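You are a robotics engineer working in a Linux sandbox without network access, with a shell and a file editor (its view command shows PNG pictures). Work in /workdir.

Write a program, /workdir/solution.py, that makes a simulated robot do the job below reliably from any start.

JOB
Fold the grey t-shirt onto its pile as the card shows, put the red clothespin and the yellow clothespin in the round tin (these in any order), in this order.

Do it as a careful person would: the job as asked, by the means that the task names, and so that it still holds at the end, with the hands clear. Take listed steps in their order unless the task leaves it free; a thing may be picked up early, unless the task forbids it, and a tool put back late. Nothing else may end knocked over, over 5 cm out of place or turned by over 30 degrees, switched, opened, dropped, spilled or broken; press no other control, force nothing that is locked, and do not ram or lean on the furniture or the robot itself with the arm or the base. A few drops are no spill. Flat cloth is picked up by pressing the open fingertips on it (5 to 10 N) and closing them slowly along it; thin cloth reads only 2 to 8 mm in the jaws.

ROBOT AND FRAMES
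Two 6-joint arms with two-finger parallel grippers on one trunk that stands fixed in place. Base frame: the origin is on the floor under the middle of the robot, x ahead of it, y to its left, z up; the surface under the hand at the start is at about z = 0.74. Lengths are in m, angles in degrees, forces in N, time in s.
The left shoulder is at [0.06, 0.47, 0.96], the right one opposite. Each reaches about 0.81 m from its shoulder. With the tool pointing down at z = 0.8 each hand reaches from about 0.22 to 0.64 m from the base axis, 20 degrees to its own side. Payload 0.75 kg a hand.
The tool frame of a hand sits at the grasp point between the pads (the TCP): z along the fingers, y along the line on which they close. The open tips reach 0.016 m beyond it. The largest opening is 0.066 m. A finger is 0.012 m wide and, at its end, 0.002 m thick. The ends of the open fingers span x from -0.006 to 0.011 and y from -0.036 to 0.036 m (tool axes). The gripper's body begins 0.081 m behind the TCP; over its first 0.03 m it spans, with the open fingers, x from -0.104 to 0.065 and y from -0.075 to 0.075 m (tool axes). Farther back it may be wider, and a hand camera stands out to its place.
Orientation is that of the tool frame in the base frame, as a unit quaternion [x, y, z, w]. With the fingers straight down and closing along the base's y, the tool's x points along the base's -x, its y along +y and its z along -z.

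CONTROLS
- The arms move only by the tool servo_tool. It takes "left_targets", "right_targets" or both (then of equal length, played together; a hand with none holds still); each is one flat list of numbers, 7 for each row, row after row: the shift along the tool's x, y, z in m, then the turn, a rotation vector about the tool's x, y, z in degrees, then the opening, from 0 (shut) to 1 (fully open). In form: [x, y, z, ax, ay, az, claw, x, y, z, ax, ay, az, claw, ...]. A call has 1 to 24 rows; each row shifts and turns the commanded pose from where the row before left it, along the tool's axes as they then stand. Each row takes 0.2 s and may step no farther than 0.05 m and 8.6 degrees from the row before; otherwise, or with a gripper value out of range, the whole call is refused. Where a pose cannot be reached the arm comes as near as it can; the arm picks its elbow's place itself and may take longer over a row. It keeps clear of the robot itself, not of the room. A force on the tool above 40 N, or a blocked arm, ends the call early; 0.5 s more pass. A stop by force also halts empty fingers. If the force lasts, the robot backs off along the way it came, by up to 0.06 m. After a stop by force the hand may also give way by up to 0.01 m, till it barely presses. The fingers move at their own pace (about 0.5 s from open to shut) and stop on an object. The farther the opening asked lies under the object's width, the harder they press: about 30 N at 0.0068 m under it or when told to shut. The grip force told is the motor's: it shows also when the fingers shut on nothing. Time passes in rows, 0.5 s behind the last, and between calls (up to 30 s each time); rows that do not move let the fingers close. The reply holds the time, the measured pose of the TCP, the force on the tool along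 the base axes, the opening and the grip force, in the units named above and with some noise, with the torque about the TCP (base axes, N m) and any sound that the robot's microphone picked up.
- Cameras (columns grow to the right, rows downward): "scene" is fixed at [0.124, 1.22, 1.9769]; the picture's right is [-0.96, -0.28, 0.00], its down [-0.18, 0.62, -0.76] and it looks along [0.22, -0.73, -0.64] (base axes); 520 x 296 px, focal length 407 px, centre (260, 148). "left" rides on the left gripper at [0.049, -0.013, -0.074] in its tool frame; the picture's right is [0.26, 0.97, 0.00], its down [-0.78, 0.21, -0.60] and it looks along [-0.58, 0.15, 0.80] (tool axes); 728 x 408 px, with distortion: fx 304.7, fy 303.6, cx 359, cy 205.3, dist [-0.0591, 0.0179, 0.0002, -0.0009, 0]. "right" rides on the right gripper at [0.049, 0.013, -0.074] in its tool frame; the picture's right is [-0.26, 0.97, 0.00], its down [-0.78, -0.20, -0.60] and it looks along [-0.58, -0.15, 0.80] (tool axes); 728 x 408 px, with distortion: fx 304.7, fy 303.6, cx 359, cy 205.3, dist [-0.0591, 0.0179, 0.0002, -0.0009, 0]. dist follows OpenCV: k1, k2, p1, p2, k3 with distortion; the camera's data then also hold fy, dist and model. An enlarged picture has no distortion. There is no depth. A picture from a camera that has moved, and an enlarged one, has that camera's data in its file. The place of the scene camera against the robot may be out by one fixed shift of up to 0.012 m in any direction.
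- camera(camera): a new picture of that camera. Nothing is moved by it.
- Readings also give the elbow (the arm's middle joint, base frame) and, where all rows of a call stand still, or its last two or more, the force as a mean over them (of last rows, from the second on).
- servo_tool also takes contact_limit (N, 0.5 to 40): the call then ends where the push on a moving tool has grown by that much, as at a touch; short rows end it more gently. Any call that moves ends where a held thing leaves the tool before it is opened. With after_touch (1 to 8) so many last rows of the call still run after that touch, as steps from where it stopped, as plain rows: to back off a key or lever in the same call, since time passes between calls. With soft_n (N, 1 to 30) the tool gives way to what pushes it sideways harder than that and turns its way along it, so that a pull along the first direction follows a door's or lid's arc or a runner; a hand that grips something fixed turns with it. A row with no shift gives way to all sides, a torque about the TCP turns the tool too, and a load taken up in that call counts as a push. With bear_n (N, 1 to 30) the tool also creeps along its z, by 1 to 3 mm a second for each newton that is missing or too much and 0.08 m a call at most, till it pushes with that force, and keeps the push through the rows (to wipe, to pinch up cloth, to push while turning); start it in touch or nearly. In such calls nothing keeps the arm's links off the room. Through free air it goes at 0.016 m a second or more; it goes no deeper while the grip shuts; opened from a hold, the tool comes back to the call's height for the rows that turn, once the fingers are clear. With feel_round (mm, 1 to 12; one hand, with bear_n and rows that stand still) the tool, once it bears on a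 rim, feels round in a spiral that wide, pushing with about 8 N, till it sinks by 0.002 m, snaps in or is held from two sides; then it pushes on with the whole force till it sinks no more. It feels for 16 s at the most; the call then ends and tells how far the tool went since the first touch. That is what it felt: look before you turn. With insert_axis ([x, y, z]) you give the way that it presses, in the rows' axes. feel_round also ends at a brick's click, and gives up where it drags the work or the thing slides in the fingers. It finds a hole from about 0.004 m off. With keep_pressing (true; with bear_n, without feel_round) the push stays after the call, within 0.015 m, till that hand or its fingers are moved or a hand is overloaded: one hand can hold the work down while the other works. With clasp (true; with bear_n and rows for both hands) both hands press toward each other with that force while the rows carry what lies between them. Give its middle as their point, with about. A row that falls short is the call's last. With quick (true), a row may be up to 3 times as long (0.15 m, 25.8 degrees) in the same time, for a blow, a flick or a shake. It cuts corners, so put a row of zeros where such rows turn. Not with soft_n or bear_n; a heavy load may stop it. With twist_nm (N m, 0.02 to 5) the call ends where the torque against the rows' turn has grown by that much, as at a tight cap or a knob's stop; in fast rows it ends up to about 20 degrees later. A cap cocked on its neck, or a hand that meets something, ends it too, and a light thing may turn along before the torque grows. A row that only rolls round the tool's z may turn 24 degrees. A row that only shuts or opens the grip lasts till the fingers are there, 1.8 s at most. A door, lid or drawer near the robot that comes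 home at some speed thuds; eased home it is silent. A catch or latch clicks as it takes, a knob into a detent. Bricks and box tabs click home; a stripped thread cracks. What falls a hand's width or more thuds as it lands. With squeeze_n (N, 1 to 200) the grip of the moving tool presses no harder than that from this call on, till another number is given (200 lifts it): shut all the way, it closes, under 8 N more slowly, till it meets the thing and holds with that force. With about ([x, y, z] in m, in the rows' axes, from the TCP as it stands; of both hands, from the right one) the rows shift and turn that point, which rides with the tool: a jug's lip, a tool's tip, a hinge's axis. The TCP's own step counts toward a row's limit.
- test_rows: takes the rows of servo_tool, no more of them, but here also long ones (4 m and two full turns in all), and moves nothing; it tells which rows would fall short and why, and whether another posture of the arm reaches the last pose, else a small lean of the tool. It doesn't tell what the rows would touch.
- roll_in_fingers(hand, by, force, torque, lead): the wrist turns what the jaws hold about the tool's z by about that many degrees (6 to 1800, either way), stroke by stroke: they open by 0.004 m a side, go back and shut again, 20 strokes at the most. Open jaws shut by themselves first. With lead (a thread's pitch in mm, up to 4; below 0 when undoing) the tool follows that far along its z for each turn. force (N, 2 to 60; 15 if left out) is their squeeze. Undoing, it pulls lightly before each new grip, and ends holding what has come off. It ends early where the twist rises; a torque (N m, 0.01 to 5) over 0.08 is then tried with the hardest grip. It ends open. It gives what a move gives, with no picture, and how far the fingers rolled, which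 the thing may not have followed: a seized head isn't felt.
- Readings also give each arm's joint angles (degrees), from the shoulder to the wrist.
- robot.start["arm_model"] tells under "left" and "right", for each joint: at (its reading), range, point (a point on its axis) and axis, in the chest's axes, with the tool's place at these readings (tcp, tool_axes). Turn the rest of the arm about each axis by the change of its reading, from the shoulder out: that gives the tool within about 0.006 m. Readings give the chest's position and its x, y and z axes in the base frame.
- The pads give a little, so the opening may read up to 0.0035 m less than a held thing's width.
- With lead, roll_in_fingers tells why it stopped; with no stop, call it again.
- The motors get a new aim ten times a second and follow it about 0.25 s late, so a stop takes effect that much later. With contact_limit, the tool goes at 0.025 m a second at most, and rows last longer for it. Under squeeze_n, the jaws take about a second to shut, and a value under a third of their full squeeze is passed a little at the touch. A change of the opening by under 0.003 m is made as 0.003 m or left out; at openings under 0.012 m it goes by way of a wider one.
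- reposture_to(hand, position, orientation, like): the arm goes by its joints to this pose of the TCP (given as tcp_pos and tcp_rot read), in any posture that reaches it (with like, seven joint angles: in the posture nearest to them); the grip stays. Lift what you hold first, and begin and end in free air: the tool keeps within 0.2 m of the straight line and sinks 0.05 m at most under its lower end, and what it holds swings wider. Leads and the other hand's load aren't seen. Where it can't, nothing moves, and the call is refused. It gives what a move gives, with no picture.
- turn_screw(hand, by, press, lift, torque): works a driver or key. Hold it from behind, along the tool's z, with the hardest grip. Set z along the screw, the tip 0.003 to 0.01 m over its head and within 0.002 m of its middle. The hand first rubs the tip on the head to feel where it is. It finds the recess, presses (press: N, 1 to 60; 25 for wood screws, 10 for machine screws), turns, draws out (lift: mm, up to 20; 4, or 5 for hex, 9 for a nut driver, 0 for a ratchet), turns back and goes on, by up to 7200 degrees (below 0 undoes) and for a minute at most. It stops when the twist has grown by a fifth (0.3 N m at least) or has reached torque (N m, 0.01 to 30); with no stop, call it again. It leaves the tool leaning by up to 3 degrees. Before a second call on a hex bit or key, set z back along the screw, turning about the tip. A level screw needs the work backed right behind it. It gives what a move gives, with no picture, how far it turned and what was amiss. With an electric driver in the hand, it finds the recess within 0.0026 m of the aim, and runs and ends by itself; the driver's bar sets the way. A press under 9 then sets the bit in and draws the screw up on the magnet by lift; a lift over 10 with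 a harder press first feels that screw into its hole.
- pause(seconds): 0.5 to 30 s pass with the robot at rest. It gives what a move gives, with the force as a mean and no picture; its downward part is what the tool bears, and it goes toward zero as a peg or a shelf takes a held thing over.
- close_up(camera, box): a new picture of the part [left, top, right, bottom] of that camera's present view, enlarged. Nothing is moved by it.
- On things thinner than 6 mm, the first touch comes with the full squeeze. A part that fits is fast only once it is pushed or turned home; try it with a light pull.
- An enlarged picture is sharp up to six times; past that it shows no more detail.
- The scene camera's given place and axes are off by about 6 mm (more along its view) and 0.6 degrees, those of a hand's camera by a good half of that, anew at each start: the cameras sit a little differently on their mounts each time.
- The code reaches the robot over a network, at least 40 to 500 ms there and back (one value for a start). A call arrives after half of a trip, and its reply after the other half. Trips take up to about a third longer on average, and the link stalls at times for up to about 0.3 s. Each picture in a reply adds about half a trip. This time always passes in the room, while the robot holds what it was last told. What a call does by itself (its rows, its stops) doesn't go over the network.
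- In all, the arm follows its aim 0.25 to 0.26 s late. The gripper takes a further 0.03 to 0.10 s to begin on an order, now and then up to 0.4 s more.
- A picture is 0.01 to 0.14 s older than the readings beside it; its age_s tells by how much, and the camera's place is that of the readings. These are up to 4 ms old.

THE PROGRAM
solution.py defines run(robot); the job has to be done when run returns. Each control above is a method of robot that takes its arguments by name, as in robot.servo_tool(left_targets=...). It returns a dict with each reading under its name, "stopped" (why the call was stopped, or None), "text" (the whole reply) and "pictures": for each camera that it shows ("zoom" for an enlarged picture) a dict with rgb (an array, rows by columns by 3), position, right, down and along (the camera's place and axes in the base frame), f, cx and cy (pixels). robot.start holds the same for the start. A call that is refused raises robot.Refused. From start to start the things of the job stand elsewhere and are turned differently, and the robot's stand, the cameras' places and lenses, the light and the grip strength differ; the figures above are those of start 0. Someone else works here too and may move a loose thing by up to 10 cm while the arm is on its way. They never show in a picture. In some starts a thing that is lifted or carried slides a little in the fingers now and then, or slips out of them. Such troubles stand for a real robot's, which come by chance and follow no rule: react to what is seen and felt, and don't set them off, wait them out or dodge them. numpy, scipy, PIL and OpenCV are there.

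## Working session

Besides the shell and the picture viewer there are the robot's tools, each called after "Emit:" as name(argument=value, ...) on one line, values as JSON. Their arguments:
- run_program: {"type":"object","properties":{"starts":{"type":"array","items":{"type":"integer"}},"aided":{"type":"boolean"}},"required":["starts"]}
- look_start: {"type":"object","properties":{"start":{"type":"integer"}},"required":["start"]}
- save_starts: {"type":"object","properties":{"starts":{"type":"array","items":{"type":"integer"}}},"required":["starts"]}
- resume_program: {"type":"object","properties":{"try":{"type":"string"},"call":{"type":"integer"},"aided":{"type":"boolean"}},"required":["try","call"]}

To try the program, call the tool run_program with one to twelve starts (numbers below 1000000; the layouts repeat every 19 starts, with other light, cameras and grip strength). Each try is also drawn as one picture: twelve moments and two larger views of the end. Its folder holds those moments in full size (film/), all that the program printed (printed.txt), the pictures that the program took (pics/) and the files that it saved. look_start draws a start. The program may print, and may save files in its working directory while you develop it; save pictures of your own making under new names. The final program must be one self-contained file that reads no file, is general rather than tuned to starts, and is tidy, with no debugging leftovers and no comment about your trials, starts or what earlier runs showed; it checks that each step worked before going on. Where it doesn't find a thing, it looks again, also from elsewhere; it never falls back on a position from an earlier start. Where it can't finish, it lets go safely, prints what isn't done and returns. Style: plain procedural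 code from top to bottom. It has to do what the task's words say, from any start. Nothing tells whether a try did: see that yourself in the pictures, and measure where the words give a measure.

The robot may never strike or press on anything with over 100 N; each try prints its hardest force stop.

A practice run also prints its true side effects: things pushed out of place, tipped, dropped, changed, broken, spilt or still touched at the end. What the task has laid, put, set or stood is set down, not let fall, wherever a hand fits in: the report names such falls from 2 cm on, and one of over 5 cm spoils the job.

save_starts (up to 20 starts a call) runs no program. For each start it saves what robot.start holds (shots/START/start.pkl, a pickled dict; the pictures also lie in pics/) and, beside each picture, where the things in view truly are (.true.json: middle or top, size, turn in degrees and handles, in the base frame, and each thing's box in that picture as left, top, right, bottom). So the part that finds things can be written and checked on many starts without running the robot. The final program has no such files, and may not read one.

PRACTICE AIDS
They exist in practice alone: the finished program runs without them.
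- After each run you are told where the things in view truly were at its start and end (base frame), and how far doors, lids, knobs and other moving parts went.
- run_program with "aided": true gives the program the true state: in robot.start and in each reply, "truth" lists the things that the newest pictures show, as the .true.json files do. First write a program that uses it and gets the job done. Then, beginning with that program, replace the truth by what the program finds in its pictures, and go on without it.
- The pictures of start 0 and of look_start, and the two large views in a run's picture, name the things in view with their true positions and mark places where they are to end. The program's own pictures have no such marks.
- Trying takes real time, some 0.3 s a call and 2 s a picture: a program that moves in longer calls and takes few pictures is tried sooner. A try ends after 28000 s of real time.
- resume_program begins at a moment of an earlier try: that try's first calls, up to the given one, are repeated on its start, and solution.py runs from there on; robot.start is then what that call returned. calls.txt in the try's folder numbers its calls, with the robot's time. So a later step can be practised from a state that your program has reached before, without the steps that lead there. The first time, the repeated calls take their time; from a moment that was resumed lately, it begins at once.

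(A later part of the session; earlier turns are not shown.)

```bash
cd /workdir; cat src/a_core.py src/d_cloth.py
```

```text
import itertools
import re

import cv2
import numpy as np
from scipy.spatial import cKDTree
from scipy.spatial.transform import Rotation

HANDS = ("left", "right")
SIDE = {"left": 1, "right": -1}
SHOULDER = {"left": np.array([0.06, 0.47, 0.96]), "right": np.array([0.06, -0.47, 0.96])}
TABLE = 0.74
UP = np.array([0.0, 0.0, 1.0])

# What is known during one run: the robot, its last reply, the aims of the hands, the map.
S = {}


# ---------------------------------------------------------------- small geometry

def vec(*values):
    return np.array(values, float)


def at(xy, z):
    return vec(xy[0], xy[1], z)


def length(v):
    return float(np.linalg.norm(v))


def unit(v):
    return np.asarray(v, float) / max(length(v), 1e-9)


def heading(v):
    return float(np.degrees(np.arctan2(v[1], v[0])))


def toward(degrees):
    return vec(np.cos(np.radians(degrees)), np.sin(np.radians(degrees)))


def across(v):
    return vec(-v[1], v[0])


def wrap(degrees, period=360):
    return (degrees + period / 2) % period - period / 2


def spin(axis, degrees):
    """Rotation about the x, y or z axis (0, 1, 2)."""
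    c, s = np.cos(np.radians(degrees)), np.sin(np.radians(degrees))
    j, k = (axis + 1) % 3, (axis + 2) % 3
    R = np.eye(3)
    R[j, j], R[j, k], R[k, j], R[k, k] = c, -s, s, c
    return R


def tipped(R, degrees, azimuth):
    """R with a downward tool leaned so that its fingers point more toward the azimuth."""
    return spin(2, azimuth) @ spin(1, -degrees) @ spin(2, -azimuth) @ R


def tool(closing, lean=0.0, azimuth=0.0):
    """Tool pointing down, closing along the given heading, then leaned toward the azimuth."""
    return tipped(spin(2, closing - 90) @ np.diag([-1.0, 1.0, -1.0]), lean, azimuth)


def turn_between(R1, R2):
    return Rotation.from_matrix(R1.T @ R2).as_rotvec(degrees=True)


# ---------------------------------------------------------------- the arms

UPPER_ARM, FOREARM, HAND = vec(0.06, 0.0, 0.3), 0.3, 0.2
FLANGE = np.array([[0.0, 0.0, 1.0], [0.0, 1.0, 0.0], [-1.0, 0.0, 0.0]])
MIRROR = vec(-1, 1, 1, -1, 1, -1)
LOWEST_JOINTS = vec(-150, -85, 25, -110, 8, -170)
HIGHEST_JOINTS = vec(150, 68.5, 165, 110, 123, 170)


def chain(hand, q):
    """Elbow, wrist, TCP and tool axes for waist, shoulder, elbow, roll, pitch and roll angles."""
    R = spin(2, q[0])
    elbow = SHOULDER[hand] + R @ spin(1, q[1]) @ UPPER_ARM
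    R = R @ spin(1, q[1] + q[2] - 90)
    wrist = elbow + FOREARM * R[:, 0]
    R = R @ spin(0, q[3]) @ spin(1, q[4])
    return elbow, wrist, wrist + HAND * R[:, 0], R @ spin(0, q[5]) @ FLANGE


def pose_of(hand, q):
    return chain(hand, q)[2:]


def joints_for(hand, p, R):
    """Joint angles of the elbow-up posture for a pose, or None beyond the arm's length."""
    w = p - HAND * R[:, 2] - SHOULDER[hand]
    d, a, b = length(w), length(UPPER_ARM), FOREARM
    if not 0.02 < d < a + b - 1e-4:
        return None
    crank = np.arctan2(UPPER_ARM[0], UPPER_ARM[2])
    shoulder = np.arctan2(length(w[:2]), w[2]) - np.arccos((a * a + d * d - b * b) / (2 * a * d)) - crank
    elbow = np.pi - np.arccos((a * a + b * b - d * d) / (2 * a * b)) + crank
    M = (spin(2, heading(w)) @ spin(1, np.degrees(shoulder + elbow) - 90)).T @ R @ FLANGE.T
    return np.degrees([np.arctan2(w[1], w[0]), shoulder, elbow, np.arctan2(M[1, 0], -M[2, 0]),
                       np.arccos(np.clip(M[0, 0], -1, 1)), np.arctan2(M[0, 1], M[0, 2])])


def read_joints(hand, reply):
    q = np.delete(reply[hand + "_joint angles"], 2)
    return q * MIRROR if hand == "left" else q


def reaches(hand, p, R):
    q = joints_for(hand, p, R)
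    if q is None:
        return False
    q = q - S["errors"][hand][:6]
    return bool(np.all(q >= LOWEST_JOINTS) and np.all(q <= HIGHEST_JOINTS))


def clears_stand(p, R):
    """Whether the gripper's body stays off the robot's own stand."""
    x, _, z = p - 0.11 * R[:, 2]
    return p[0] > 0.21 and x > 0.255 - 0.65 * (z - 0.87)


def other(hand):
    return HANDS[hand == "left"]


def bearing(hand, p):
    return heading(np.asarray(p[:2]) - SHOULDER[hand][:2])


def within_reach(hand, p, R):
    """The pose itself, or else with the least outward lean, or else drawn in toward the shoulder."""
    inward = unit(SHOULDER[hand] + 0.1 * UP - p)
    for short in np.arange(0, 0.3, 0.004):
        for lean in range(0, 100, 1 if short == 0 else 3):
            pose = p + short * inward, tipped(R, lean, bearing(hand, p))
            if pose[0][2] + (0.07 if pose[1][2, 2] > -0.62 else 1) < TABLE + 0.14:
                break
            if reaches(hand, *pose):
                return pose
    return None


def where(hand):
    """The true pose of the TCP: the readings, corrected by the calibration."""
    reply = S["reply"]
    read = np.array(reply[hand + "_tcp_pos"]), Rotation.from_quat(reply[hand + "_tcp_rot"]).as_matrix()
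    q = read_joints(hand, reply)
    (p0, R0), (p1, R1) = pose_of(hand, q), pose_of(hand, q + S["errors"][hand][:6])
    return read[0] + p1 - p0, R1 @ R0.T @ read[1]


def fingertips(p, R):
    return p + R @ vec(0.0025, 0, 0.016)


def tcp_for(tips, R):
    return tips - R @ vec(0.0025, 0, 0.016)


def call(name, **arguments):
    reply = getattr(S["robot"], name)(**arguments)
    if "left_tcp_pos" in reply:
        S["reply"] = reply
    return reply


def take_stock(hand):
    """Go on from where the hand is measured to be."""
    reply = S["reply"]
    S["sent"][hand] = np.array(reply[hand + "_tcp_pos"]), Rotation.from_quat(reply[hand + "_tcp_rot"]).as_matrix()
    S["aim"][hand] = (*where(hand), S["aim"][hand][2])


def turning(hand, start, end, count):
    """The tool's axes between two poses: a small turn is made directly, a large one as the joints go."""
    q0, q1 = joints_for(hand, *start[:2]), joints_for(hand, *end[:2])
    turn, shares = turn_between(start[1], end[1]), np.linspace(0, 1, count + 1)
    if q0 is None or q1 is None or (length(turn) < 45 and np.abs(q1 - q0).max() < 150):
        return start[1] @ Rotation.from_rotvec(np.outer(shares, turn), degrees=True).as_matrix()
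    return [pose_of(hand, q0 + f * (q1 - q0))[1] for f in shares]


def plan_leg(hand, start, end, count):
    """Poses along a straight line."""
    poses = []
    for f, R in zip(np.arange(1, count + 1) / count, turning(hand, start, end, count)[1:]):
        pose = within_reach(hand, start[0] + f * (end[0] - start[0]), R) or (poses[-1] if poses else start)[:2]
        poses.append((*pose, start[2] + f * (end[2] - start[2])))
    return poses


def as_sent(hand, pose):
    q = joints_for(hand, *pose[:2])
    return pose[:2] if q is None else pose_of(hand, q - S["errors"][hand][:6])


def move(*way, tries=3):
    """Move through waypoints {hand: (position, axes, opening)}; None keeps a value.

    A waypoint may also give "rows" (at least so many) or "step" (m per row at most).
    Returns False if the robot ended the move early. High over the table, where the joints' friction
    can pass for a push and the arm may be stretched, the move is taken up again after such a stop.
    """
    hands = [h for h in HANDS if any(h in w for w in way)]
    if not hands:
        return True
    aim, sent = dict(S["aim"]), dict(S["sent"])
    rows = []
    for n, w in enumerate(way):
        ends, count = {}, w.get("rows", 1)
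        for h in hands:
            p, R, grip = [old if new is None else new for old, new in zip(aim[h], w.get(h, (None,) * 3))]
            ends[h] = (*(within_reach(h, p, R) or aim[h][:2]), grip)
            axes = turning(h, aim[h], ends[h], 6)
            count = max(count, length(ends[h][0] - aim[h][0]) / w.get("step", 0.046),
                        6 * max(length(turn_between(a, b)) for a, b in zip(axes, axes[1:])) / 8.2)
        for poses in zip(*[plan_leg(h, aim[h], ends[h], int(np.ceil(count - 1e-6))) for h in hands]):
            goal = {h: as_sent(h, pose) for h, pose in zip(hands, poses)}
            shift = {h: goal[h][0] - sent[h][0] for h in hands}
            turn = {h: turn_between(sent[h][1], goal[h][1]) for h in hands}
            parts = int(max(max(length(shift[h]) / 0.0495, length(turn[h]) / 8.55) for h in hands)) + 1
            for _ in range(parts):
                row = {"waypoint": n}
                for h, pose in zip(hands, poses):
                    p, R = sent[h]
                    sent[h] = p + shift[h] / parts, R @ Rotation.from_rotvec(turn[h] / parts, degrees=True).as_matrix()
                    row[h] = [*(R.T @ shift[h] / parts), *(turn[h] / parts), np.clip(pose[2], 0, 1)], sent[h], pose
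                rows.append(row)
        aim.update(ends)
    for batch in np.array_split(rows, -(-len(rows) // 24)):
        targets = {h + "_targets": [float(v) for row in batch for v in row[h][0]] for h in hands}
        reply = call("servo_tool", **targets)
        for h in hands:
            _, S["sent"][h], S["aim"][h] = batch[-1][h]
        if reply["stopped"] or "out of reach" in reply["text"]:
            for h in hands:
                take_stock(h)
            halt = re.search(r"row (\d+).*(force|stretched|at its end)", reply["stopped"] or reply["text"])
            if halt and tries > 1 and all(S["aim"][h][0][2] > TABLE + 0.2 for h in hands):
                return move(*way[batch[min(int(halt[1]), len(batch)) - 1]["waypoint"]:], tries=tries - 1)
            return False
    return True


def lag(hand):
    """How far the hand has come to rest short of its aim."""
    return S["aim"][hand][0] - where(hand)[0]


def posture(hand, q, grip=1.0):
    """Waypoint for joint angles that are given for the left arm."""
    return (*pose_of(hand, vec(*q) * (1 if hand == "left" else MIRROR)), grip)


# ---------------------------------------------------------------- cameras

# The open fingers in a picture of the left hand's camera; the right one sees them mirrored.
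FINGERS = ([(0, 85), (290, 80), (292, 140), (157, 408), (0, 408)],
           [(425, 175), (450, 130), (660, 226), (728, 236), (728, 408), (460, 408)])
# Likely size of each error: six joint offsets (degrees), the camera's turn (degrees) and shift (m).
ERROR_SIZE = vec(1.5, 1.0, 1.0, 3, 3, 3, 0.3, 0.3, 0.3, 0.0025, 0.0025, 0.0025)


def photograph(hand):
    picture = call("camera", camera=hand)["pictures"][hand]
    clear = np.zeros(picture["rgb"].shape[:2], np.uint8)
    clear[3:-3, 3:-3] = 1
    cv2.fillPoly(clear, [np.array(finger) for finger in FINGERS], 0)
    return {"hand": hand, "picture": picture, "joints": read_joints(hand, S["reply"]),
            "clear": clear if hand == "left" else clear[:, ::-1].copy(), "other": where(other(hand))}


def camera_pose(view, errors):
    """True place and axes (as columns: right, down, along) of the camera that took a view."""
    picture, hand, q = view["picture"], view["hand"], view["joints"]
    (p0, R0), (p1, R1) = pose_of(hand, q), pose_of(hand, q + errors[:6])
    axes = R1 @ R0.T @ np.array([picture["right"], picture["down"], picture["along"]]).T
    axes = axes @ spin(0, errors[6]) @ spin(1, errors[7]) @ spin(2, errors[8])
    return p1 + R1 @ R0.T @ (np.array(picture["position"]) - p0) + axes @ errors[9:12], axes


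def pixels_of(view, points):
    """Where points of the base frame show in a view, and the camera's place."""
    picture = view["picture"]
    place, axes = camera_pose(view, S["errors"][view["hand"]])
    d = (points - place) @ axes
    x, y = np.moveaxis(d[..., :2] / np.maximum(d[..., 2:], 1e-3), -1, 0)
    r2 = np.minimum(x * x + y * y, 3.0)
    k1, k2, p1, p2, k3 = picture["dist"]
    gain = 1 + r2 * (k1 + r2 * (k2 + r2 * k3))
    u = picture["cx"] + picture["f"] * (x * gain + 2 * p1 * x * y + p2 * (r2 + 2 * x * x))
    v = picture["cy"] + picture["fy"] * (y * gain + 2 * p2 * x * y + p1 * (r2 + 2 * y * y))
    return np.where((r2 < 3.0)[..., None], np.stack([u, v], -1) - 0.5, -1e4).astype(np.float32), place


def features(view):
    """Rays (in the camera's axes) and descriptors of the distinctive spots of a view."""
    picture = view["picture"]
    grey = cv2.cvtColor(picture["rgb"], cv2.COLOR_RGB2GRAY)
    spots, marks = cv2.SIFT_create(1200, contrastThreshold=0.015).detectAndCompute(grey, view["clear"])
    if len(spots) < 3:
        return np.zeros((3, 3)), np.zeros((3, 128), np.float32)
    K = np.array([[picture["f"], 0, picture["cx"]], [0, picture["fy"], picture["cy"]], [0, 0, 1]])
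    flat = cv2.undistortPoints(np.array([[s.pt] for s in spots]) + 0.25, K, vec(*picture["dist"]))[:, 0]
    rays = np.c_[flat, np.ones(len(flat))]
    return rays / np.linalg.norm(rays, axis=1)[:, None], np.sqrt(marks / marks.sum(1, keepdims=True))


def calibrate(views):
    """Find the joint and camera errors for which the rays to the same spots meet. Returns how many do."""
    found = [features(view) for view in views]
    pairs = []
    for i, j in itertools.combinations(range(len(views)), 2):
        alike = found[i][1] @ found[j][1].T
        best = alike.argmax(1)
        second, first = np.sqrt(np.maximum(2 - 2 * np.sort(alike, 1)[:, -2:], 0)).T
        for n in np.flatnonzero((first < 0.75 * second) & (alike.argmax(0)[best] == np.arange(len(best)))):
            pairs.append([i, j, *found[i][0][n], *found[j][0][best[n]]])
    if len(pairs) < 50:
        return 0
    pairs = np.array(pairs)
    i, j = pairs[:, :2].astype(int).T

    def misses(x):
        errors = dict(zip(HANDS, x.reshape(2, -1) * ERROR_SIZE))
        places, axes = map(np.array, zip(*[camera_pose(view, errors[view["hand"]]) for view in views]))
        a, b = np.einsum("nij,nj->ni", axes[i], pairs[:, 2:5]), np.einsum("nij,nj->ni", axes[j], pairs[:, 5:8])
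        base = places[j] - places[i]
        spread = (np.cross(a, base) ** 2).sum(1) + (np.cross(b, base) ** 2).sum(1)
        return views[0]["picture"]["f"] * (np.cross(a, b) * base).sum(1) / np.sqrt(spread + 1e-12)

    x = np.zeros(2 * len(ERROR_SIZE))
    for scale in (25, 20, 15, 12, 8, 6, 4, 3, 2, 1.5, 1, 1, 0.8, 0.8, 0.8):
        miss = misses(x)
        slope = np.array([misses(x + 1e-4 * e) - miss for e in np.eye(len(x))]).T / 1e-4
        weight = 1 / (scale * (1 + (miss / scale) ** 2)) ** 2
        x -= np.linalg.solve(slope.T @ (slope * weight[:, None]) + np.eye(len(x)), slope.T @ (weight * miss) + x)
    S["errors"] = dict(zip(HANDS, x.reshape(2, -1) * ERROR_SIZE))
    for hand in HANDS:
        q = joints_for(hand, *S["sent"][hand])
        S["aim"][hand] = (*pose_of(hand, q + S["errors"][hand][:6]), S["aim"][hand][2])
    return int(np.sum(np.abs(misses(x)) < 1.5))


def begin(robot):
    S.clear()
    S.update(robot=robot, reply=robot.start, sent={}, closing={}, axes={}, aim={h: (None, None, 1.0) for h in HANDS},
             errors={h: np.zeros(len(ERROR_SIZE)) for h in HANDS})
    for hand in HANDS:
        take_stock(hand)
# ---------------------------------------------------------------- handling cloth

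JOINT_STIFFNESS = vec(150, 150, 150, 50, 50, 50)


def pinch_axes(hand, xy, closing, slack):
    """Tool axes for a pinch: the closing line level and near a heading, the tool as upright as can be."""
    choices = []
    outward = xy + 0.008 * toward(bearing(hand, xy))
    for off, flip in itertools.product(sorted(range(-90, 91, 10), key=abs), (0, 180)):
        if choices and abs(off) > slack:
            break
        turn = closing + off + flip
        for lean in sorted(range(-27, 40, 3), key=abs):
            R = tool(turn, lean, turn - 90)
            p = tips_at(outward, 0.0, R)[0]
            if reaches(hand, p, R) and clears_stand(tips_at(xy, -0.01, R)[0], R):
                choices.append((abs(lean) + 30 * abs(off) / max(slack, 1) + 0.12 * abs(joints_for(hand, p, R)[5]), R))
                break
    return min(choices, key=lambda choice: choice[0])[1] if choices else None


def pressing(hand, p, R, force):
    """The change of aim that makes the soft arm press its fingertips straight down."""
    q, step = joints_for(hand, p, R), 0.01
    slope = np.array([fingertips(*pose_of(hand, q + e)) - fingertips(p, R) for e in step * np.eye(6)]) / np.radians(step)
    give = slope.T @ (slope[:, 2] / JOINT_STIFFNESS)
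    return -give / give[2] * np.clip(force * give[2], 0.001 * force, 0.004 * force)


def holds(*hands):
    return all(0.0012 < opening(h) < 0.02 for h in hands)


def try_pinch(grips, width, force, floor):
    axes = {h: pinch_axes(h, *grip) for h, grip in grips.items()}
    if any(R is None for R in axes.values()):
        return

    def level(above):
        return {h: tips_at(grips[h][0], floor + above, axes[h], width) for h in grips}

    way = [level(0.11)] if max(height(h) for h in grips) > floor + 0.07 else []
    if not move(*way, level(0.04), level(0.022)):
        return
    press = {}
    for h in grips:
        p = level(0.0)[h][0]
        press[h] = p + np.clip(lag(h), -0.012, 0.012) + pressing(h, p, axes[h], force)
        S["closing"][h], S["axes"][h] = heading(axes[h][:2, 1]), axes[h]
    lift = dict({h: (level(0.03)[h][0], None, 0.0) for h in grips}, rows=2)
    if not move(dict({h: (press[h] + 0.002 * UP, None, None) for h in grips}, rows=3), {"rows": 1},
                dict({h: (press[h], None, 0.1) for h in grips}, rows=5), {h: (None, None, 0.0) for h in grips}, lift):
        move({h: (None, None, 0.0) for h in grips}, lift)


def pinch(grips, width=0.6, floor=0.0, thickness=0.0):
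    """Press open fingertips on the cloth at {hand: (place, closing heading, slack)}, shut them slowly, lift a little."""
    for more, force in ((0.0, 6.0), (0.15, 8.0)):
        try_pinch(grips, min(width + more, 1.0), force, floor)
        grips = {h: grip for h, grip in grips.items() if not holds(h) or opening(h) < thickness}
        if not grips:
            return True
    return False


def held_at(hand, xy, above, lean=0.0, azimuth=0.0, turn=0.0):
    return tips_at(xy, above, tool(S["closing"][hand] + turn, lean, azimuth))


def mirror_turn(hand, axis):
    """How far a pinch turns when its cloth is folded over a line with this heading."""
    return 2 * wrap(axis - S["closing"][hand] + 90, 180)


def tips_of(hand):
    return fingertips(*where(hand))[:2]


def let_go(*hands):
    """Open the fingers and take them up out of the cloth."""
    out = {h: S["aim"][h][0] - 0.035 * S["aim"][h][1][:, 2] for h in hands}
    move(dict({h: (S["aim"][h][0] + 0.002 * UP, None, 0.4) for h in hands}, rows=2),
         dict({h: (out[h], None, None) for h in hands}, rows=2), {h: (out[h] + 0.09 * UP, None, None) for h in hands})


def put_down():
    """Lay whatever the hands still hold onto the middle of the table, and let go."""
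    hands = [h for h in HANDS if holds(h)]
    if hands and max(height(h) for h in hands) > 0.08:
        if len(hands) == 1:
            rise([other(hands[0])], 0.15)
            move({other(hands[0]): posture(other(hands[0]), ASIDE)})
        move(*[{h: held_at(h, (x, 0.12 * SIDE[h] * (len(hands) - 1)), above) for h in hands}
               for x, above in ((0.45, 0.5), (0.58, 0.35), (0.33, 0.02))])
    let_go(*[h for h in HANDS if opening(h) < 0.02 or height(h) < 0.08])


def just_inside(mask, point, inset=0.022, slack=90):
    """A pinch a little way in from a point of the outline."""
    inward = unit(GRID[mask & spot_of(point, 0.05)].mean(0) - point)
    return point + inset * inward, heading(inward) + 90, slack


def outermost(mask, direction):
    points = outline(mask)
    return points[np.argmax(points @ toward(direction))]


def hands_apart():
    return length(tips_of("left") - tips_of("right"))


def lay(width, depths, middle, shake=False):
    """Hang the shirt taut between both hands and draw it over the table toward the robot, which spreads it.

    It hangs down between the two depths; the middle between the hands is at the given y.
    To shake the collar out, the left hand is first held far lower than the right one.
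    """
    end = S["spot"][0]

    def line(x, above, tilt=0.0):
        level, upright = width / 2 * toward(tilt)
        return {h: held_at(h, (x, middle + SIDE[h] * level), above - SIDE[h] * upright) for h in HANDS}

    knee = end + 1.35 * depths[0]
    lift = [line(0.45, 0.49, 42), {"rows": 3}] if shake else []
    lift += [line(max(knee + 0.02, end + 1.1 * depths[1]), depths[1] + 0.03), {"rows": 2}]
    draw = [line(knee, depths[0]), line(end + 0.04, 0.045), dict(line(end, 0.015), rows=2)]
    return all(move(*way) and holds(*HANDS) for way in (lift, draw))


def turn_with_cloth():
    """The hands are to turn as the line between them turns across the table."""
    for hand in HANDS:
        S["closing"][hand] += wrap(90 - heading(tips_of("left") - tips_of("right")))
```

```bash
cd /workdir; cat src/e_shirt.py src/g_run.py; cat dev/res.py dev/mkres.py dev/dbg.py dev/wrap.py dev/var1.py dev/build.sh
```

```text
# ---------------------------------------------------------------- spreading the shirt

# The folded shirt's width at the hem and at the collar: the hem is to lie hidden under the rest.
FOLDED_WIDTH = vec(0.19, 0.208)
# Where the shirt is pinched, in the pattern: a fold uses up a little cloth.
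FOLD_LINE = np.array([(0.122, 0.424), (0.102, 0.018)])
SHOULDER_SPOT, NECK_SPOT = vec(0.185, 0.395), vec(0.095, 0.442)
HEM_EDGE = [(0.05, 0.0), HEM_CORNER, (HEM_CORNER[0], 0.14)]
STRETCH = 0.022
# With the pinched edge at this heading, the collar's band falls open as the shirt hangs.
HANGING_EDGE = -41
# The collar's heading and the left hand's place in the pattern, by the corner that lies farthest.
DIAGONALS = {"hem": (132, (0.14, 0.39)), "other sleeve": (48, (-0.155, 0.385)), "own sleeve": (-39, (-0.12, 0.085))}
# Places and heights by which the left hand drags the hanging shirt out.
DRAG = [((0.38, -0.08), 0.63), ((0.38, -0.08), 0.54), ((0.38, -0.02), 0.47), ((0.39, 0.19), 0.42), ((0.4, 0.31), 0.3)]


def take_from_heap(shirt):
    """Draw the heap's leftmost lobe, a sleeve, out of it; the left hand takes it by the shoulder."""
    grip = just_inside(shirt["mask"], outermost(shirt["mask"], 85))
    hand = "left" if span("left", grip[0]) < 0.67 else "right"
    goal = vec(0.375, 0.1 if hand == "right" else min(grip[0][1] + 0.19, S["left"] - 0.08))
    if not pinch({hand: grip}):
        return False
    move({hand: held_at(hand, goal + 0.02 * unit(grip[0] - goal), 0.05)}, {hand: held_at(hand, goal, 0.015)})
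    let_go(hand)
    shirt = see_shirt(*HANDS)
    if shirt is None:
        return False
    points = outline(shirt["mask"])
    tip = points[np.argmin(np.linalg.norm(points - goal - 0.03 * unit(goal - grip[0]), axis=1))]
    points = points[np.abs(np.linalg.norm(points - tip, axis=1) - 0.095) < 0.003]
    if len(points) == 0 or not pinch({"left": just_inside(shirt["mask"], points[np.argmax(points[:, 0])], 0.016, 20)}):
        return False
    S["closing"]["left"] += wrap(HANGING_EDGE - S["closing"]["left"], 180)
    return True


def take_corner(shirt, first):
    """The left hand takes the outermost corner in a direction, or the next one to the left that it reaches."""
    for direction in range(first, first + 90, 15):
        grip = just_inside(shirt["mask"], outermost(shirt["mask"], direction))
        if span("left", grip[0]) < 0.68:
            return pinch({"left": grip})
    return take_from_heap(shirt)


def take_tail():
    """Hang the shirt from the left hand and drag it out; the right hand takes the end that trails.

    Gives the length of cloth between the hands, or None.
    """
    for lower in (0.0, 0.1):
        way = [{"left": held_at("left", xy, above - lower), "step": 0.04} for xy, above in DRAG]
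        way[0].update(right=posture("right", ASIDE), step=0.046)
        way[-1].update(right=posture("right", OVERVIEW))
        shirt = move(way[0], {"rows": 3}, *way[1:]) and see_shirt("right")
        if not shirt or not holds("left"):
            return None
        tail = outermost(shirt["mask"], -105)
        if span("right", tail) < 0.66:
            break
    if not pinch({"right": just_inside(shirt["mask"], tail)}):
        return None
    return min(length(fingertips(*where("left")) - at(tail, TABLE)) + 0.01, 0.52)


def far_corner(shirt, tip):
    """Which corner of the shirt lies farthest after a lay by a diagonal, and the match that tells it."""
    fits = {}
    for corner, (collar, held) in DIAGONALS.items():
        fit = fit_pattern(shirt, range(collar - 12, collar + 13, 3), tip[0] - 0.15)
        fits[corner] = dict(fit, gap=fit["gap"] + 0.05 * length(in_pattern(fit, tips_of("left")) - held))
    corner = min(fits, key=lambda corner: fits[corner]["gap"])
    return corner if fits[corner]["gap"] < 0.015 else None, fits[corner]


def shoulder_grip(shirt, fit, by_neck):
    """A pinch on the far shoulder: by the neck, or else as far out toward the sleeve as the left hand reaches."""
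    side = vec(np.sign(fit["up"][1]), 1)
    fit = fit_part(shirt, fit, side * TOP_EDGE)
    spots = on_pattern(fit, side * np.linspace(NECK_SPOT if by_neck else SHOULDER_SPOT, NECK_SPOT, 8))
    return spots[np.argmin(np.maximum(span("left", spots), 0.685))], heading(fit["up"]) + 90, 90


def open_out(shirt):
    """From a heap, lay the shirt out with its collar to the left.

    Hung by a shoulder it trails the opposite hem corner. Laid by these two it shows the other hem
    corner or the other sleeve. Laid by a shoulder and the hem corner below it, it lies open.
    Every third time it is begun from another corner, so that a tangle isn't made over and over.
    """
    S["spreadings"] += 1
    heap = area(shirt["mask"]) < 0.055
    if not (take_from_heap(shirt) if heap else take_corner(shirt, 15 if S["spreadings"] % 3 != 1 else 105)):
        return
    for n in range(3):
        width = take_tail()
        if width is None or not lay(width, (0.24, 0.31), S["spot"][1] - 0.04 * (heap and n == 0)):
            return
        let_go("right")
        shirt = see_shirt("right")
        if shirt is None or not holds("left"):
            return
        tip = outermost(shirt["mask"], 0)
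        corner, fit = far_corner(shirt, tip)
        S["face up"] = corner != "hem" and shows_print(shirt)
        if corner == "hem":
            grips = {"right": just_inside(shirt["mask"], tip)}
        else:
            let_go("left")
            shirt = see_shirt(*HANDS) or shirt
            grips = {"left": just_inside(shirt["mask"], outermost(shirt["mask"], 15))}
        if corner == "own sleeve":
            grips["left"] = shoulder_grip(shirt, fit, by_neck=False)
        if corner == "other sleeve":
            # The loose hem corner must stay out of the pinch and off the line between the hands.
            # Where much of the print shows, it lies underneath.
            grips = {"left": shoulder_grip(shirt, fit, by_neck=area(shirt["print"]) > 0.002),
                     "right": just_inside(shirt["mask"], outermost(shirt["mask"], -110))}
        if not pinch(grips):
            return
        if "right" in grips:
            lay_by_side(hands_apart(), S["spot"][1], shake=corner == "hem")
            return


def shows_print(shirt):
    return area(shirt["print"]) > 0.0001


def lay_by_side(width, middle, shake=False):
    """Lay the shirt, held at a shoulder and at the hem, with its collar to the left. This turns it over."""
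    turn_with_cloth()
    laid = lay(width + STRETCH, (0.27, 0.385), middle, shake)
    if laid:
        S["face up"] = not S["face up"]
        let_go(*HANDS)
    return laid


# ---------------------------------------------------------------- folding

def in_pattern(fit, points):
    return (np.asarray(points) - fit["hem"]) @ np.array([-across(fit["up"]), fit["up"]]).T


def lies_open(shirt, fit):
    """Whether the far side of the shirt lies spread, from the collar to the hem."""
    parts = max(fit_part(shirt, fit, part)["gap"] for part in (TOP_EDGE, HEM_EDGE))
    return fit["edge"] > 0.5 and fit["gap"] < (0.02 if parts < 0.008 else 0.014)


def turn_over(shirt, fit):
    """Lift the shirt by its far fold line and lay it on its other face, with that side folded in."""
    grips = {}
    for hand, edge, point in zip(HANDS, (TOP_EDGE, HEM_EDGE), FOLD_LINE):
        part = fit_part(shirt, fit, edge)
        grips[hand] = np.minimum(on_pattern(part, point), (1, S["left"] - 0.015)), heading(part["up"]) + 90, 10
    middle = max(S["spot"][1], 0.038) if S["face up"] else S["spot"][1]
    if pinch(grips):
        laid = lay_by_side(min(length(FOLD_LINE[0] - FOLD_LINE[1]), hands_apart() + 0.015), middle)
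        S["folds"] = int(laid and not S["face up"])


def near_fold(shirt, fit):
    """Where the near fold runs in the pattern, at hem and collar; None if it isn't straight and in its place."""
    sideways, along = in_pattern(fit, outline(shirt["mask"])).T
    edge = (sideways < 0) & (along > 0.04) & (along < min(0.41, S["left"] - fit["hem"][1] - 0.025))
    if edge.sum() < 100 or fit["gap"] > 0.008:
        return None
    line = np.polyfit(along[edge], sideways[edge], 1)
    ends = np.polyval(line, (0.0, 0.45))
    crooked = np.percentile(np.abs(np.polyval(line, along[edge]) - sideways[edge]), 95)
    return ends if crooked < 0.015 and np.all(np.abs(ends + FOLDED_WIDTH / 2) < (0.028, 0.022)) else None


def fold_far_side(shirt, fit):
    """Take the far sleeve and hem corner and fold them in."""
    # The crease forms a little inside the line that the hands swing about.
    crease = 0.75 * FOLDED_WIDTH + 0.5 * near_fold(shirt, fit) + 0.012
    line = on_pattern(fit, np.c_[crease, (0.0, 0.45)])
    up = unit(line[1] - line[0])
    inward = across(up)
    grips = {"left": (on_pattern(fit_part(shirt, fit, TOP_EDGE), (0.255, 0.36)), heading(up) - 90, 20),
             "right": (on_pattern(fit_part(shirt, fit, HEM_EDGE), (0.157, 0.018)), heading(inward), 10)}
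    if not pinch(grips, width=0.45):
        return
    arms = {h: (line[0] - grips[h][0]) @ inward for h in HANDS}
    way = []
    for angle in range(45, 181, 45):
        c, s = toward(angle)
        way.append({h: tips_at(grips[h][0] + arms[h] * (1 - c) * inward, 0.02 + 0.85 * s * arms[h],
                               spin(2, mirror_turn(h, heading(up)) * angle / 180) @ S["axes"][h]) for h in HANDS})
    way[-1]["left"] = way[-1]["left"][0] + at(-0.01 * inward, 0.04), *way[-1]["left"][1:]
    S["folds"] = 2 if move(*[dict(w, step=0.03) for w in way]) and holds(*HANDS) else 0


def box_of(mask):
    """Middle, the way to the left end, length and width of the rectangle round a mask, and how well it is filled."""
    middle, size, angle = cv2.minAreaRect(outline(mask).astype(np.float32))
    turn = wrap(angle - 90, 90) + 90
    up = toward(turn)
    return {"middle": np.array(middle, float), "up": up, "length": np.ptp(outline(mask) @ up),
            "width": np.ptp(outline(mask) @ across(up)), "full": area(mask) / (size[0] * size[1])}


def end_of(mask, box, way):
    """The middle of the left (1) or right (-1) end of a folded shirt."""
    line = box["middle"] + way * np.arange(0, 0.3, CELL)[:, None] * box["up"]
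    return line[value_at(mask, line)][-1]


def fold_hem(shirt, box):
    """Lift the hem by its corners, which draws the collar within reach, and lay it up to the collar."""
    up, far, hem = box["up"], -across(box["up"]), end_of(shirt["mask"], box, -1)
    points = GRID[shirt["mask"]] - hem
    edges = np.percentile(points[np.abs(points @ up - 0.04) < 0.015] @ far, (1, 99))
    inset = np.clip((edges[1] - edges[0] - 0.156) / 2, 0.011, 0.018)
    near = hem + (edges[0] + inset) * far + 0.016 * up
    grips = {"left": (near + np.clip(span("left", near) - 0.685, 0, 0.03) * up, heading(up) - 32, 30),
             "right": (hem + (edges[1] - inset) * far + 0.015 * up, heading(up), 0)}
    if not pinch(grips):
        return
    top = min(-0.17 - grips["left"][0][1], 0)
    goal = top + 0.235
    way = []
    for along, above, lean in ((top, 0.1, 30), (top, 0.26, 29), (0.55 * top + 0.45 * goal, 0.17, 28),
                               (0.2 * top + 0.8 * goal, 0.09, 26), (goal, 0.028, 24)):
        way.append({h: held_at(h, grips[h][0] + along * up, above, lean * (h == "left"), -60) for h in HANDS})
    S["folds"] = 3 if move(*[dict(w, step=0.035) for w in way]) and holds(*HANDS) else 0
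# ---------------------------------------------------------------- the job

def run(robot):
    begin(robot)
    missing = survey()
    if missing:
        print("Nothing done; not found:", ", ".join(missing))
        return
    clear_work_area()
    if not fold_shirt():
        print("The shirt is not folded onto its pile.")
    put_down()
    S["heap"] = S["pile"]["mask"]
    bring("tin", S["tin home"])
    onto = 0.004
    for pin in PINS:
        if put_in_tin(pin, onto):
            del S["things"][pin]
            onto += 0.011
        else:
            print("The", pin, "clothespin is not in the tin.")
    if not bring("tin", S["tin home"], near_enough=0.035):
        print("The tin is not back in its place.")
    rise(HANDS, 0.2)
def restore(robot):
    import zlib, base64
    key = min([k for k in STATES if k[0] == startno()], key=lambda k: abs(k[1] - robot.start["t"]))
    S.clear(); S.update(pickle.loads(zlib.decompress(base64.b64decode(STATES[key])))); S.update(robot=robot, reply=robot.start)
    note("restored", key, os.getcwd(), time.strftime("%H:%M:%S"))
def runno():
    return int(os.path.basename(os.getcwd())[:3])
def run(robot):
    try:
        restore(robot); experiment()
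    except Exception:
        import traceback
        note(traceback.format_exc()); print("EXC")
    finally:
        note("end", time.strftime("%H:%M:%S")); dump()
"""mkres.py run:start:call ... -> dev/states.py (state of the program at the look that ends with that call)"""
import sys,pickle,zlib,base64
out={}
for a in sys.argv[1:]:
    r,k,c=a.split(':'); views,st=pickle.load(open(f'/workdir/runs/{r}_start{k}/{int(c):03d}_see.pkl','rb'))
    st.pop('truth',None)
    t=float([l for l in open(f'/workdir/runs/{r}_start{k}/calls.txt')][int(c)-1].split()[1])
    out[int(k),t]=base64.b64encode(zlib.compress(pickle.dumps(st)))
open('/workdir/dev/states.py','w').write('STATES = '+repr(out)+'\n')
print({k:len(v) for k,v in out.items()})
# ---- development only
import os, pickle, time, json
_call = call
LOG = []
T0 = time.time()
def call(name, **arguments):
    t = time.time()
    reply = _call(name, **arguments)
    LOG.append((name, arguments, {k: v for k, v in reply.items() if k != "pictures"}, time.time() - t))
    if reply.get("truth"): S["truth"] = reply["truth"]
    if reply.get("stopped") or "out of reach" in reply.get("text", ""):
        note("STOP", name, reply.get("stopped"), reply["text"][:160].replace("\n", " "), reply["text"][-200:].replace("\n", " "))
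    return reply
def note(*a):
    with np.printoptions(precision=4, suppress=True, linewidth=200), open("notes.txt", "a") as f:
        print(f"#{len(LOG)} t={S['reply']['t']:.0f} real={time.time()-T0:.0f}", *a, file=f)
def keep(name, obj):
    pickle.dump(obj, open(f"{len(LOG):03d}_{name}.pkl", "wb"))
def startno():
    import re
    return int(re.search(r"start(\d+)", os.getcwd()).group(1))
def thing(name, truth=None):
    for t in truth or S["truth"]:
        if t["name"] == name: return t
def dump():
    pickle.dump(LOG, open("log.pkl", "wb"))
# ---- development wrappers
LIMIT = 4800
_call2 = call
def call(name, **a):
    if time.time() - T0 > LIMIT and not S.get("over"):
        S["over"] = 1; raise RuntimeError("time")
    return _call2(name, **a)
def tr(tag=""):
    t = [t for t in S.get("truth") or [] if t["name"] == "grey t-shirt"]
    if t: note(tag, {k: v for k, v in t[0].items() if k not in ("name", "box")})
def snap(tag, centre=(0.45, 0.0, 0.85), r=0.42):
    c = S["robot"].start["pictures"].get("scene") or S.get("scene")
    if c is None: c = call("camera", camera="scene")["pictures"]["scene"]
    S["scene"] = c
    d = (vec(*centre) - c["position"]) @ np.array([c["right"], c["down"], c["along"]]).T
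    u, v, s = c["cx"] + c["f"] * d[0] / d[2], c["cy"] + c["f"] * d[1] / d[2], c["f"] * r / d[2]
    H, W = c["rgb"].shape[:2]
    box = [int(max(u - s, 0)), int(max(v - 0.75 * s, 0)), int(min(u + s, W)), int(min(v + 0.75 * s, H))]
    try:
        im = call("close_up", camera="scene", box=box)["pictures"]["zoom"]["rgb"]
        cv2.imwrite(f"{len(LOG):03d}_{tag}.jpg", im[..., ::-1])
    except S["robot"].Refused as e: note("snap refused", e)
def state(): return {k: v for k, v in S.items() if k not in ("robot", "reply", "scene")}
_find_shirt = find_shirt
def find_shirt(views, *a, **k):
    if "things" in S: keep("see", (views, state())); tr("see")
    if S.get("snaps") == 2 and len(views) == 2: snap("flat", (0.42, 0.02, 0.75), 0.26)
    return _find_shirt(views, *a, **k)
def logged(name, show=lambda r: r, after=None):
    f = globals()[name]
    def g(*a, **k):
        note(">", name)
        r = f(*a, **k)
        note("<", name, show(r))
        if after: after()
        return r
    globals()[name] = g
_fit = fit_pattern
def fit_pattern(*a):
    f = _fit(*a)
    note("fit", round(heading(f["up"])), f["hem"], "gap", round(f["gap"], 4), "edge", round(f["edge"], 2), "print", round(area(a[0]["print"]), 4))
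    return f
_try = try_pinch
def try_pinch(grips, *a):
    t = time.time(); _try(grips, *a)
    note("pinch", a, "real", round(time.time() - t), [(h, g[0], round(S["closing"].get(h, 0)), "lean", round(np.degrees(np.arccos(min(1, -where(h)[1][2, 2])))), "op", opening(h), S["reply"][h + "_grasp_force"], "tips", fingertips(*where(h))) for h, g in grips.items()])
_move = move
def move(*way, **k):
    ok = _move(*way, **k)
    if k: return ok
    held = [h for h in HANDS if holds(h) and h in S["closing"] and S.get("snaps")]
    if held and any(h in w for w in way for h in held) and max(height(h) for h in held) > 0.15:
        p = np.mean([fingertips(*where(h)) for h in held], axis=0)
        snap("hang", (p[0], p[1], (p[2] + TABLE) / 2), 0.42 if len(held) > 1 else 0.28)
    return ok
_let_go = let_go
def let_go(*hands):
    if hands and S.get("snaps") == 2 and holds(*hands):
        p = np.mean([fingertips(*where(h)) for h in hands], axis=0); snap("release", p + (0.04, 0, 0), 0.3)
        note("release at", [fingertips(*where(h)) for h in hands], [opening(h) for h in hands])
    _let_go(*hands)
def setsnaps(n): return lambda: S.update(snaps=n)
for n in ("take_from_heap", "take_corner", "take_tail", "open_out", "near_fold", "fold_far_side", "fold_hem", "bring", "put_in_tin", "is_in_tin", "fold_shirt"): logged(n)
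logged("box_of", lambda b: "L %.3f W %.3f F %.2f" % (b["length"], b["width"], b["full"]))
_pile_views = pile_views
def pile_views():
    S["snaps"] = 0
    views = _pile_views()
    keep("zoom", ([{k: v for k, v in view.items() if k != "clear"} for view in views], state())); tr("pile")
    return views
_see_on_pile = see_on_pile
def see_on_pile():
    look = _see_on_pile()
    note("faults", "level %.3f" % look["level"], look["front"], [(k if isinstance(k, str) else " ".join(map(str, k)), round(float(v[0]), 2)) for k, v in sorted(faults(look).items(), key=lambda kv: -kv[1][0])[:4]])
    return look
_stroke = stroke
def stroke(*a):
    note("stroke", vec(*a[0], *a[1], *a[2][0], *a[2][1])); return _stroke(*a)
_smooth = smooth_on_pile
def smooth_on_pile(look):
    r = _smooth(look); snap("pile", at(S["pile"]["middle"], 0.78), 0.2); return r
logged("measure_bare_pile", lambda r: (S["misplaced"], S["pile"]["middle"]), after=lambda: S.update(snaps=2))
logged("take_off_pile", after=lambda: S.update(taken=1))
_worst = worst_fault
def worst_fault(look):
    r = _worst(look); note("worst", r)
    return 2.0 if startno() in REDO and not S.get("taken") else r
_open_out = open_out
def open_out(shirt):
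    if S.get("taken") and startno() in REDO:
        snap("pile", at(S["pile"]["middle"], 0.78), 0.3); raise RuntimeError("enough")
    return _open_out(shirt)
logged("put_on_pile")
logged("far_corner", lambda r: (r[0], r[1]["gap"]))
logged("clear_work_area", lambda r: S["things"], after=setsnaps(1))
_near = turn_over
def turn_over(*a):
    S["snaps"] = 2; note("> turn_over, face up", S["face up"]); r = _near(*a); note("< turn_over", r); return r
_lay = lay
def lay(*a):
    r = _lay(*a); note("lay", a, r, "apart %.3f" % hands_apart(), [(opening(h), S["reply"][h + "_force"]) for h in HANDS]); return r
_run = run
def run(robot):
    try:
        _run(robot)
    except Exception:
        import traceback
        note(traceback.format_exc()); print("EXC")
    finally:
        dump()
REDO = (20, 27, 34)
#!/bin/bash
# build.sh parts... -> solution.py
cd /workdir; : > solution.py; for f in "$@"; do cat $f >> solution.py; printf '\n\n' >> solution.py; done; python3 -m py_compile solution.py
```

```bash
cd /workdir; cat /tmp/h.py; cat dev/wipes.py; ls runs/019_start35 | tr '\n' ' '; grep -n "put_on_pile" -A22 runs/019_start35/notes.txt | cut -c1-260 | head -50; python /tmp/h.py 019 35 37 24 33 2>&1 | tail -3
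```

```text
import sys,glob,os,re; sys.path.insert(0,'/workdir/dev')
from big import *
run=sys.argv[1]; ims=[]
for k in sys.argv[2].split(','):
    t=open(f'/workdir/runs/{run}_start{k}/notes.txt').read()
    a=int(re.search(r'#(\d+) .*> put_on_pile',t)[1]); b=int(re.search(r'#(\d+) .*< put_on_pile',t)[1])
    fs=[f for f in sorted(glob.glob(f'/workdir/runs/{run}_start{k}/*.jpg')) if a<int(os.path.basename(f)[:3])<=b]
    n=len(glob.glob(f'/workdir/runs/{run}_start{k}/*_see.pkl'))
    V=load(run,k,'see',n-1); im=fine(V,(.24,.52,-.14,.24),TABLE+.016); cv2.putText(im,k,(40,40),0,1.2,(0,0,255),2); ims.append(im)
    ims+=[cv2.imread(f) for f in fs[-3:]]
mont(ims,'/workdir/v/a.png',4,390)
"""wipes.py run starts [which] [cols] [mode]: looks at the pile with the next stroke drawn; which = all | ends | i,j,k"""
import sys; sys.path.insert(0,'/workdir/dev')
from st3 import *
import re
def loadz(run,k,n):
    V=load(run,k,'zoom',n)
    for v in V: v.setdefault('clear',np.ones(v['picture']['rgb'].shape[:2],np.uint8))
    return V
def strokes(run,k):
    return [(int(m[1]),np.array([float(x) for x in m[2].split()])) for m in re.finditer(r'#(\d+) .* stroke \[(.*?)\]',open(f'/workdir/runs/{run}_start{k}/notes.txt').read())]
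def numbers(run,k): return [int(os.path.basename(f)[:3]) for f in sorted(glob.glob(f'/workdir/runs/{run}_start{k}/*_zoom.pkl'))]
if __name__=='__main__':
    run=sys.argv[1]; which=sys.argv[3] if len(sys.argv)>3 else 'all'; cols=int(sys.argv[4]) if len(sys.argv)>4 else 8; mode=sys.argv[5] if len(sys.argv)>5 else 'both'; ims=[]
    for k in sys.argv[2].split(','):
        W=strokes(run,k); nums=numbers(run,k)
        ns={'all':range(1,len(nums)),'ends':(1,len(nums)-1),'last':(len(nums)-1,),'first':(1,)}.get(which) or [int(x) for x in which.split(',')]
        for n in ns:
            if not 0<n<len(nums): continue
            V=loadz(run,k,n); look=look_from(V); w=[w for c,w in W if nums[n]<=c<(nums+[9999])[n+1]]
            t=tiles(V,look,f'{k}:{n}',(w[0][:2],w[0][2:4]) if w else None)
            f=worst(faults(look),1)[0]; cv2.putText(t[0],f'{f[0][:12]} {f[1]}',(3,312),0,.5,(0,0,255),1,cv2.LINE_AA)
            if w: cv2.putText(t[0],'%.1f'%w[0][5],(250,16),0,.5,(255,0,255),1,cv2.LINE_AA)
            ims+=t if mode=='both' else [t[mode=='h']]
    mont(ims,'/workdir/v/a.png',cols,1560//cols)
030_see.pkl 066_see.pkl 073_see.pkl 079_hang.jpg 081_see.pkl 085_hang.jpg 087_hang.jpg 092_see.pkl 097_hang.jpg 103_see.pkl 109_hang.jpg 111_release.jpg 115_see.pkl 116_flat.jpg 120_release.jpg 124_see.pkl 125_flat.jpg 130_release.jpg 134_see.pkl 135_flat.jpg 141_zoom.pkl 145_hang.jpg 147_hang.jpg 149_release.jpg 156_zoom.pkl 165_zoom.pkl 174_zoom.pkl 183_zoom.pkl 192_zoom.pkl 201_zoom.pkl 210_zoom.pkl 219_zoom.pkl 228_zoom.pkl 237_zoom.pkl 246_zoom.pkl 255_zoom.pkl 264_zoom.pkl 265_pile.jpg 275_see.pkl 284_see.pkl 291_see.pkl 298_see.pkl 302_see.pkl 308_see.pkl 315_see.pkl 319_see.pkl 328_see.pkl 333_hang.jpg 335_release.jpg 339_see.pkl 340_flat.jpg 346_hang.jpg 348_release.jpg 352_see.pkl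 353_flat.jpg 357_release.jpg 361_see.pkl 362_flat.jpg calls.txt film film.png log.pkl notes.txt pics printed.txt solution.py 70:#135 t=301 real=1977 > put_on_pile
71-#135 t=301 real=1977 > measure_bare_pile
72-#141 t=310 real=1988 pile {'centre': [0.38, 0.016, 0.753], 'corners': [[0.477, -0.094, 0.756], [0.492, 0.126, 0.747], [0.288, 0.135, 0.746], [0.267, -0.078, 0.757]], 'top_z': 0.796, 'own_corners': [[0.443, 0.107, 0.767], [0.363, 0.081, 0.783], [0.425, 0.059
73-#141 t=310 real=1988 < measure_bare_pile (array([[ 0.0002, -0.0004],
74-       [-0.0004, -0.    ],
75-       [ 0.0002,  0.0005]]), array([ 0.5454, -0.47  ]))
76-#143 t=318 real=2066 pinch (1.0, 6.0, 0.003) real 78 [('right', array([ 0.3767, -0.0642]), 89, 'lean', 2, 'op', 0.0067, 10.5, 'tips', array([ 0.3694, -0.069 ,  0.7592]))]
77-#149 t=330 real=2295 release at [array([ 0.4796, -0.469 ,  0.8491])] [0.0063]
78:#150 t=332 real=2324 < put_on_pile True
79-#156 t=340 real=2343 pile {'centre': [0.536, -0.474, 0.802], 'corners': [[0.647, -0.572, 0.795], [0.676, -0.417, 0.788], [0.439, -0.379, 0.798], [0.481, -0.556, 0.804]], 'top_z': 0.846, 'own_corners': [[0.631, -0.421, 0.793], [0.639, -0.547, 0.793], [0.588,
80-#156 t=340 real=2343 faults level 0.040 True [('aside 0.08', 2.12), ('short -0.045 -0.118', 1.8), ('bump', 1.16), ('short -0.104 -0.055', 0.9)]
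81-#156 t=340 real=2343 stroke [0.011 0.08  0.05  0.    0.011 1.    0.011 1.   ]
82-#165 t=355 real=2402 pile {'centre': [0.536, -0.463, 0.799], 'corners': [[0.497, -0.573, 0.793], [0.653, -0.556, 0.782], [0.659, -0.358, 0.789], [0.432, -0.377, 0.799]], 'top_z': 0.844, 'own_corners': [[0.616, -0.376, 0.79], [0.638, -0.547, 0.788], [0.585, 
83-#165 t=355 real=2402 faults level 0.034 True [('aside -0.07', 1.89), ('short -0.045 -0.118', 1.7), ('bump', 1.26), ('short -0.104 -0.055', 1.0)]
84-#165 t=355 real=2402 stroke [-0.0558  0.08   -0.016   0.      0.011   1.      0.011   1.    ]
85-#174 t=370 real=2451 pile {'centre': [0.536, -0.463, 0.799], 'corners': [[0.497, -0.573, 0.792], [0.652, -0.56, 0.783], [0.659, -0.359, 0.789], [0.432, -0.377, 0.799]], 'top_z': 0.844, 'own_corners': [[0.616, -0.376, 0.79], [0.637, -0.55, 0.788], [0.585, -0
86-#174 t=370 real=2451 faults level 0.034 True [('aside -0.07', 1.91), ('short -0.045 -0.118', 1.6), ('bump', 1.47), ('short -0.104 -0.055', 0.93)]
87-#174 t=370 real=2451 stroke [-0.0144 -0.07   -0.0486  0.      0.011   1.      0.011   1.    ]
88-#183 t=384 real=2510 pile {'centre': [0.534, -0.471, 0.796], 'corners': [[0.482, -0.583, 0.796], [0.662, -0.551, 0.795], [0.655, -0.361, 0.793], [0.42, -0.39, 0.793]], 'top_z': 0.842, 'own_corners': [[0.614, -0.378, 0.792], [0.641, -0.55, 0.789], [0.581, -0
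89-#183 t=384 real=2510 faults level 0.028 True [('bump', 1.47), ('long -0.045 -0.118', 0.8), ('short 0.104 -0.055', 0.8), ('aside 0.08', 0.79)]
90-#183 t=384 real=2510 stroke [ 0.0533 -0.07    0.0144  0.      0.011   1.      0.011   1.    ]
91-#192 t=397 real=2547 pile {'centre': [0.534, -0.47, 0.796], 'corners': [[0.481, -0.582, 0.797], [0.656, -0.557, 0.782], [0.655, -0.36, 0.792], [0.422, -0.383, 0.797]], 'top_z': 0.843, 'own_corners': [[0.614, -0.378, 0.791], [0.641, -0.55, 0.789], [0.581, -0
92-#192 t=397 real=2548 faults level 0.028 True [('bump', 1.58), ('aside -0.07', 0.82), ('long -0.045 -0.118', 0.8), ('long 0.045 -0.118', 0.7)]
93-#192 t=397 real=2548 stroke [-0.045  0.015 -0.012  0.     0.011  1.     0.011  1.   ]
94-#201 t=412 real=2585 pile {'centre': [0.534, -0.47, 0.796], 'corners': [[0.48, -0.583, 0.796], [0.662, -0.551, 0.795], [0.656, -0.361, 0.793], [0.423, -0.383, 0.797]], 'top_z': 0.843, 'own_corners': [[0.614, -0.378, 0.791], [0.642, -0.55, 0.788], [0.581, -0
95-#201 t=412 real=2586 faults level 0.028 True [('bump', 1.58), ('long -0.045 -0.118', 0.8), ('aside -0.07', 0.73), ('long 0.045 -0.118', 0.7)]
96-#201 t=412 real=2586 stroke [0.0445 0.015  0.0101 0.     0.011  1.     0.011  1.    ]
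97-#210 t=426 real=2625 pile {'centre': [0.533, -0.47, 0.795], 'corners': [[0.48, -0.582, 0.796], [0.656, -0.558, 0.782], [0.654, -0.359, 0.792], [0.421, -0.383, 0.796]], 'top_z': 0.843, 'own_corners': [[0.613, -0.377, 0.79], [0.642, -0.55, 0.789], [0.58, -0.4
98-#210 t=426 real=2625 faults level 0.028 True [('bump', 1.58), ('aside -0.07', 0.82), ('long 0.045 -0.118', 0.8), ('long -0.045 -0.118', 0.8)]
99-#210 t=426 real=2625 stroke [-0.0381 -0.0221 -0.0619 -0.0619  0.028   0.      0.021   0.    ]
100-#219 t=441 real=2677 pile {'centre': [0.52, -0.487, 0.794], 'corners': [[0.422, -0.605, 0.793], [0.639, -0.584, 0.792], [0.635, -0.392, 0.812], [0.413, -0.393, 0.788]], 'top_z': 0.827, 'own_corners': [[0.612, -0.383, 0.797], [0.636, -0.563, 0.788], [0.563,
```

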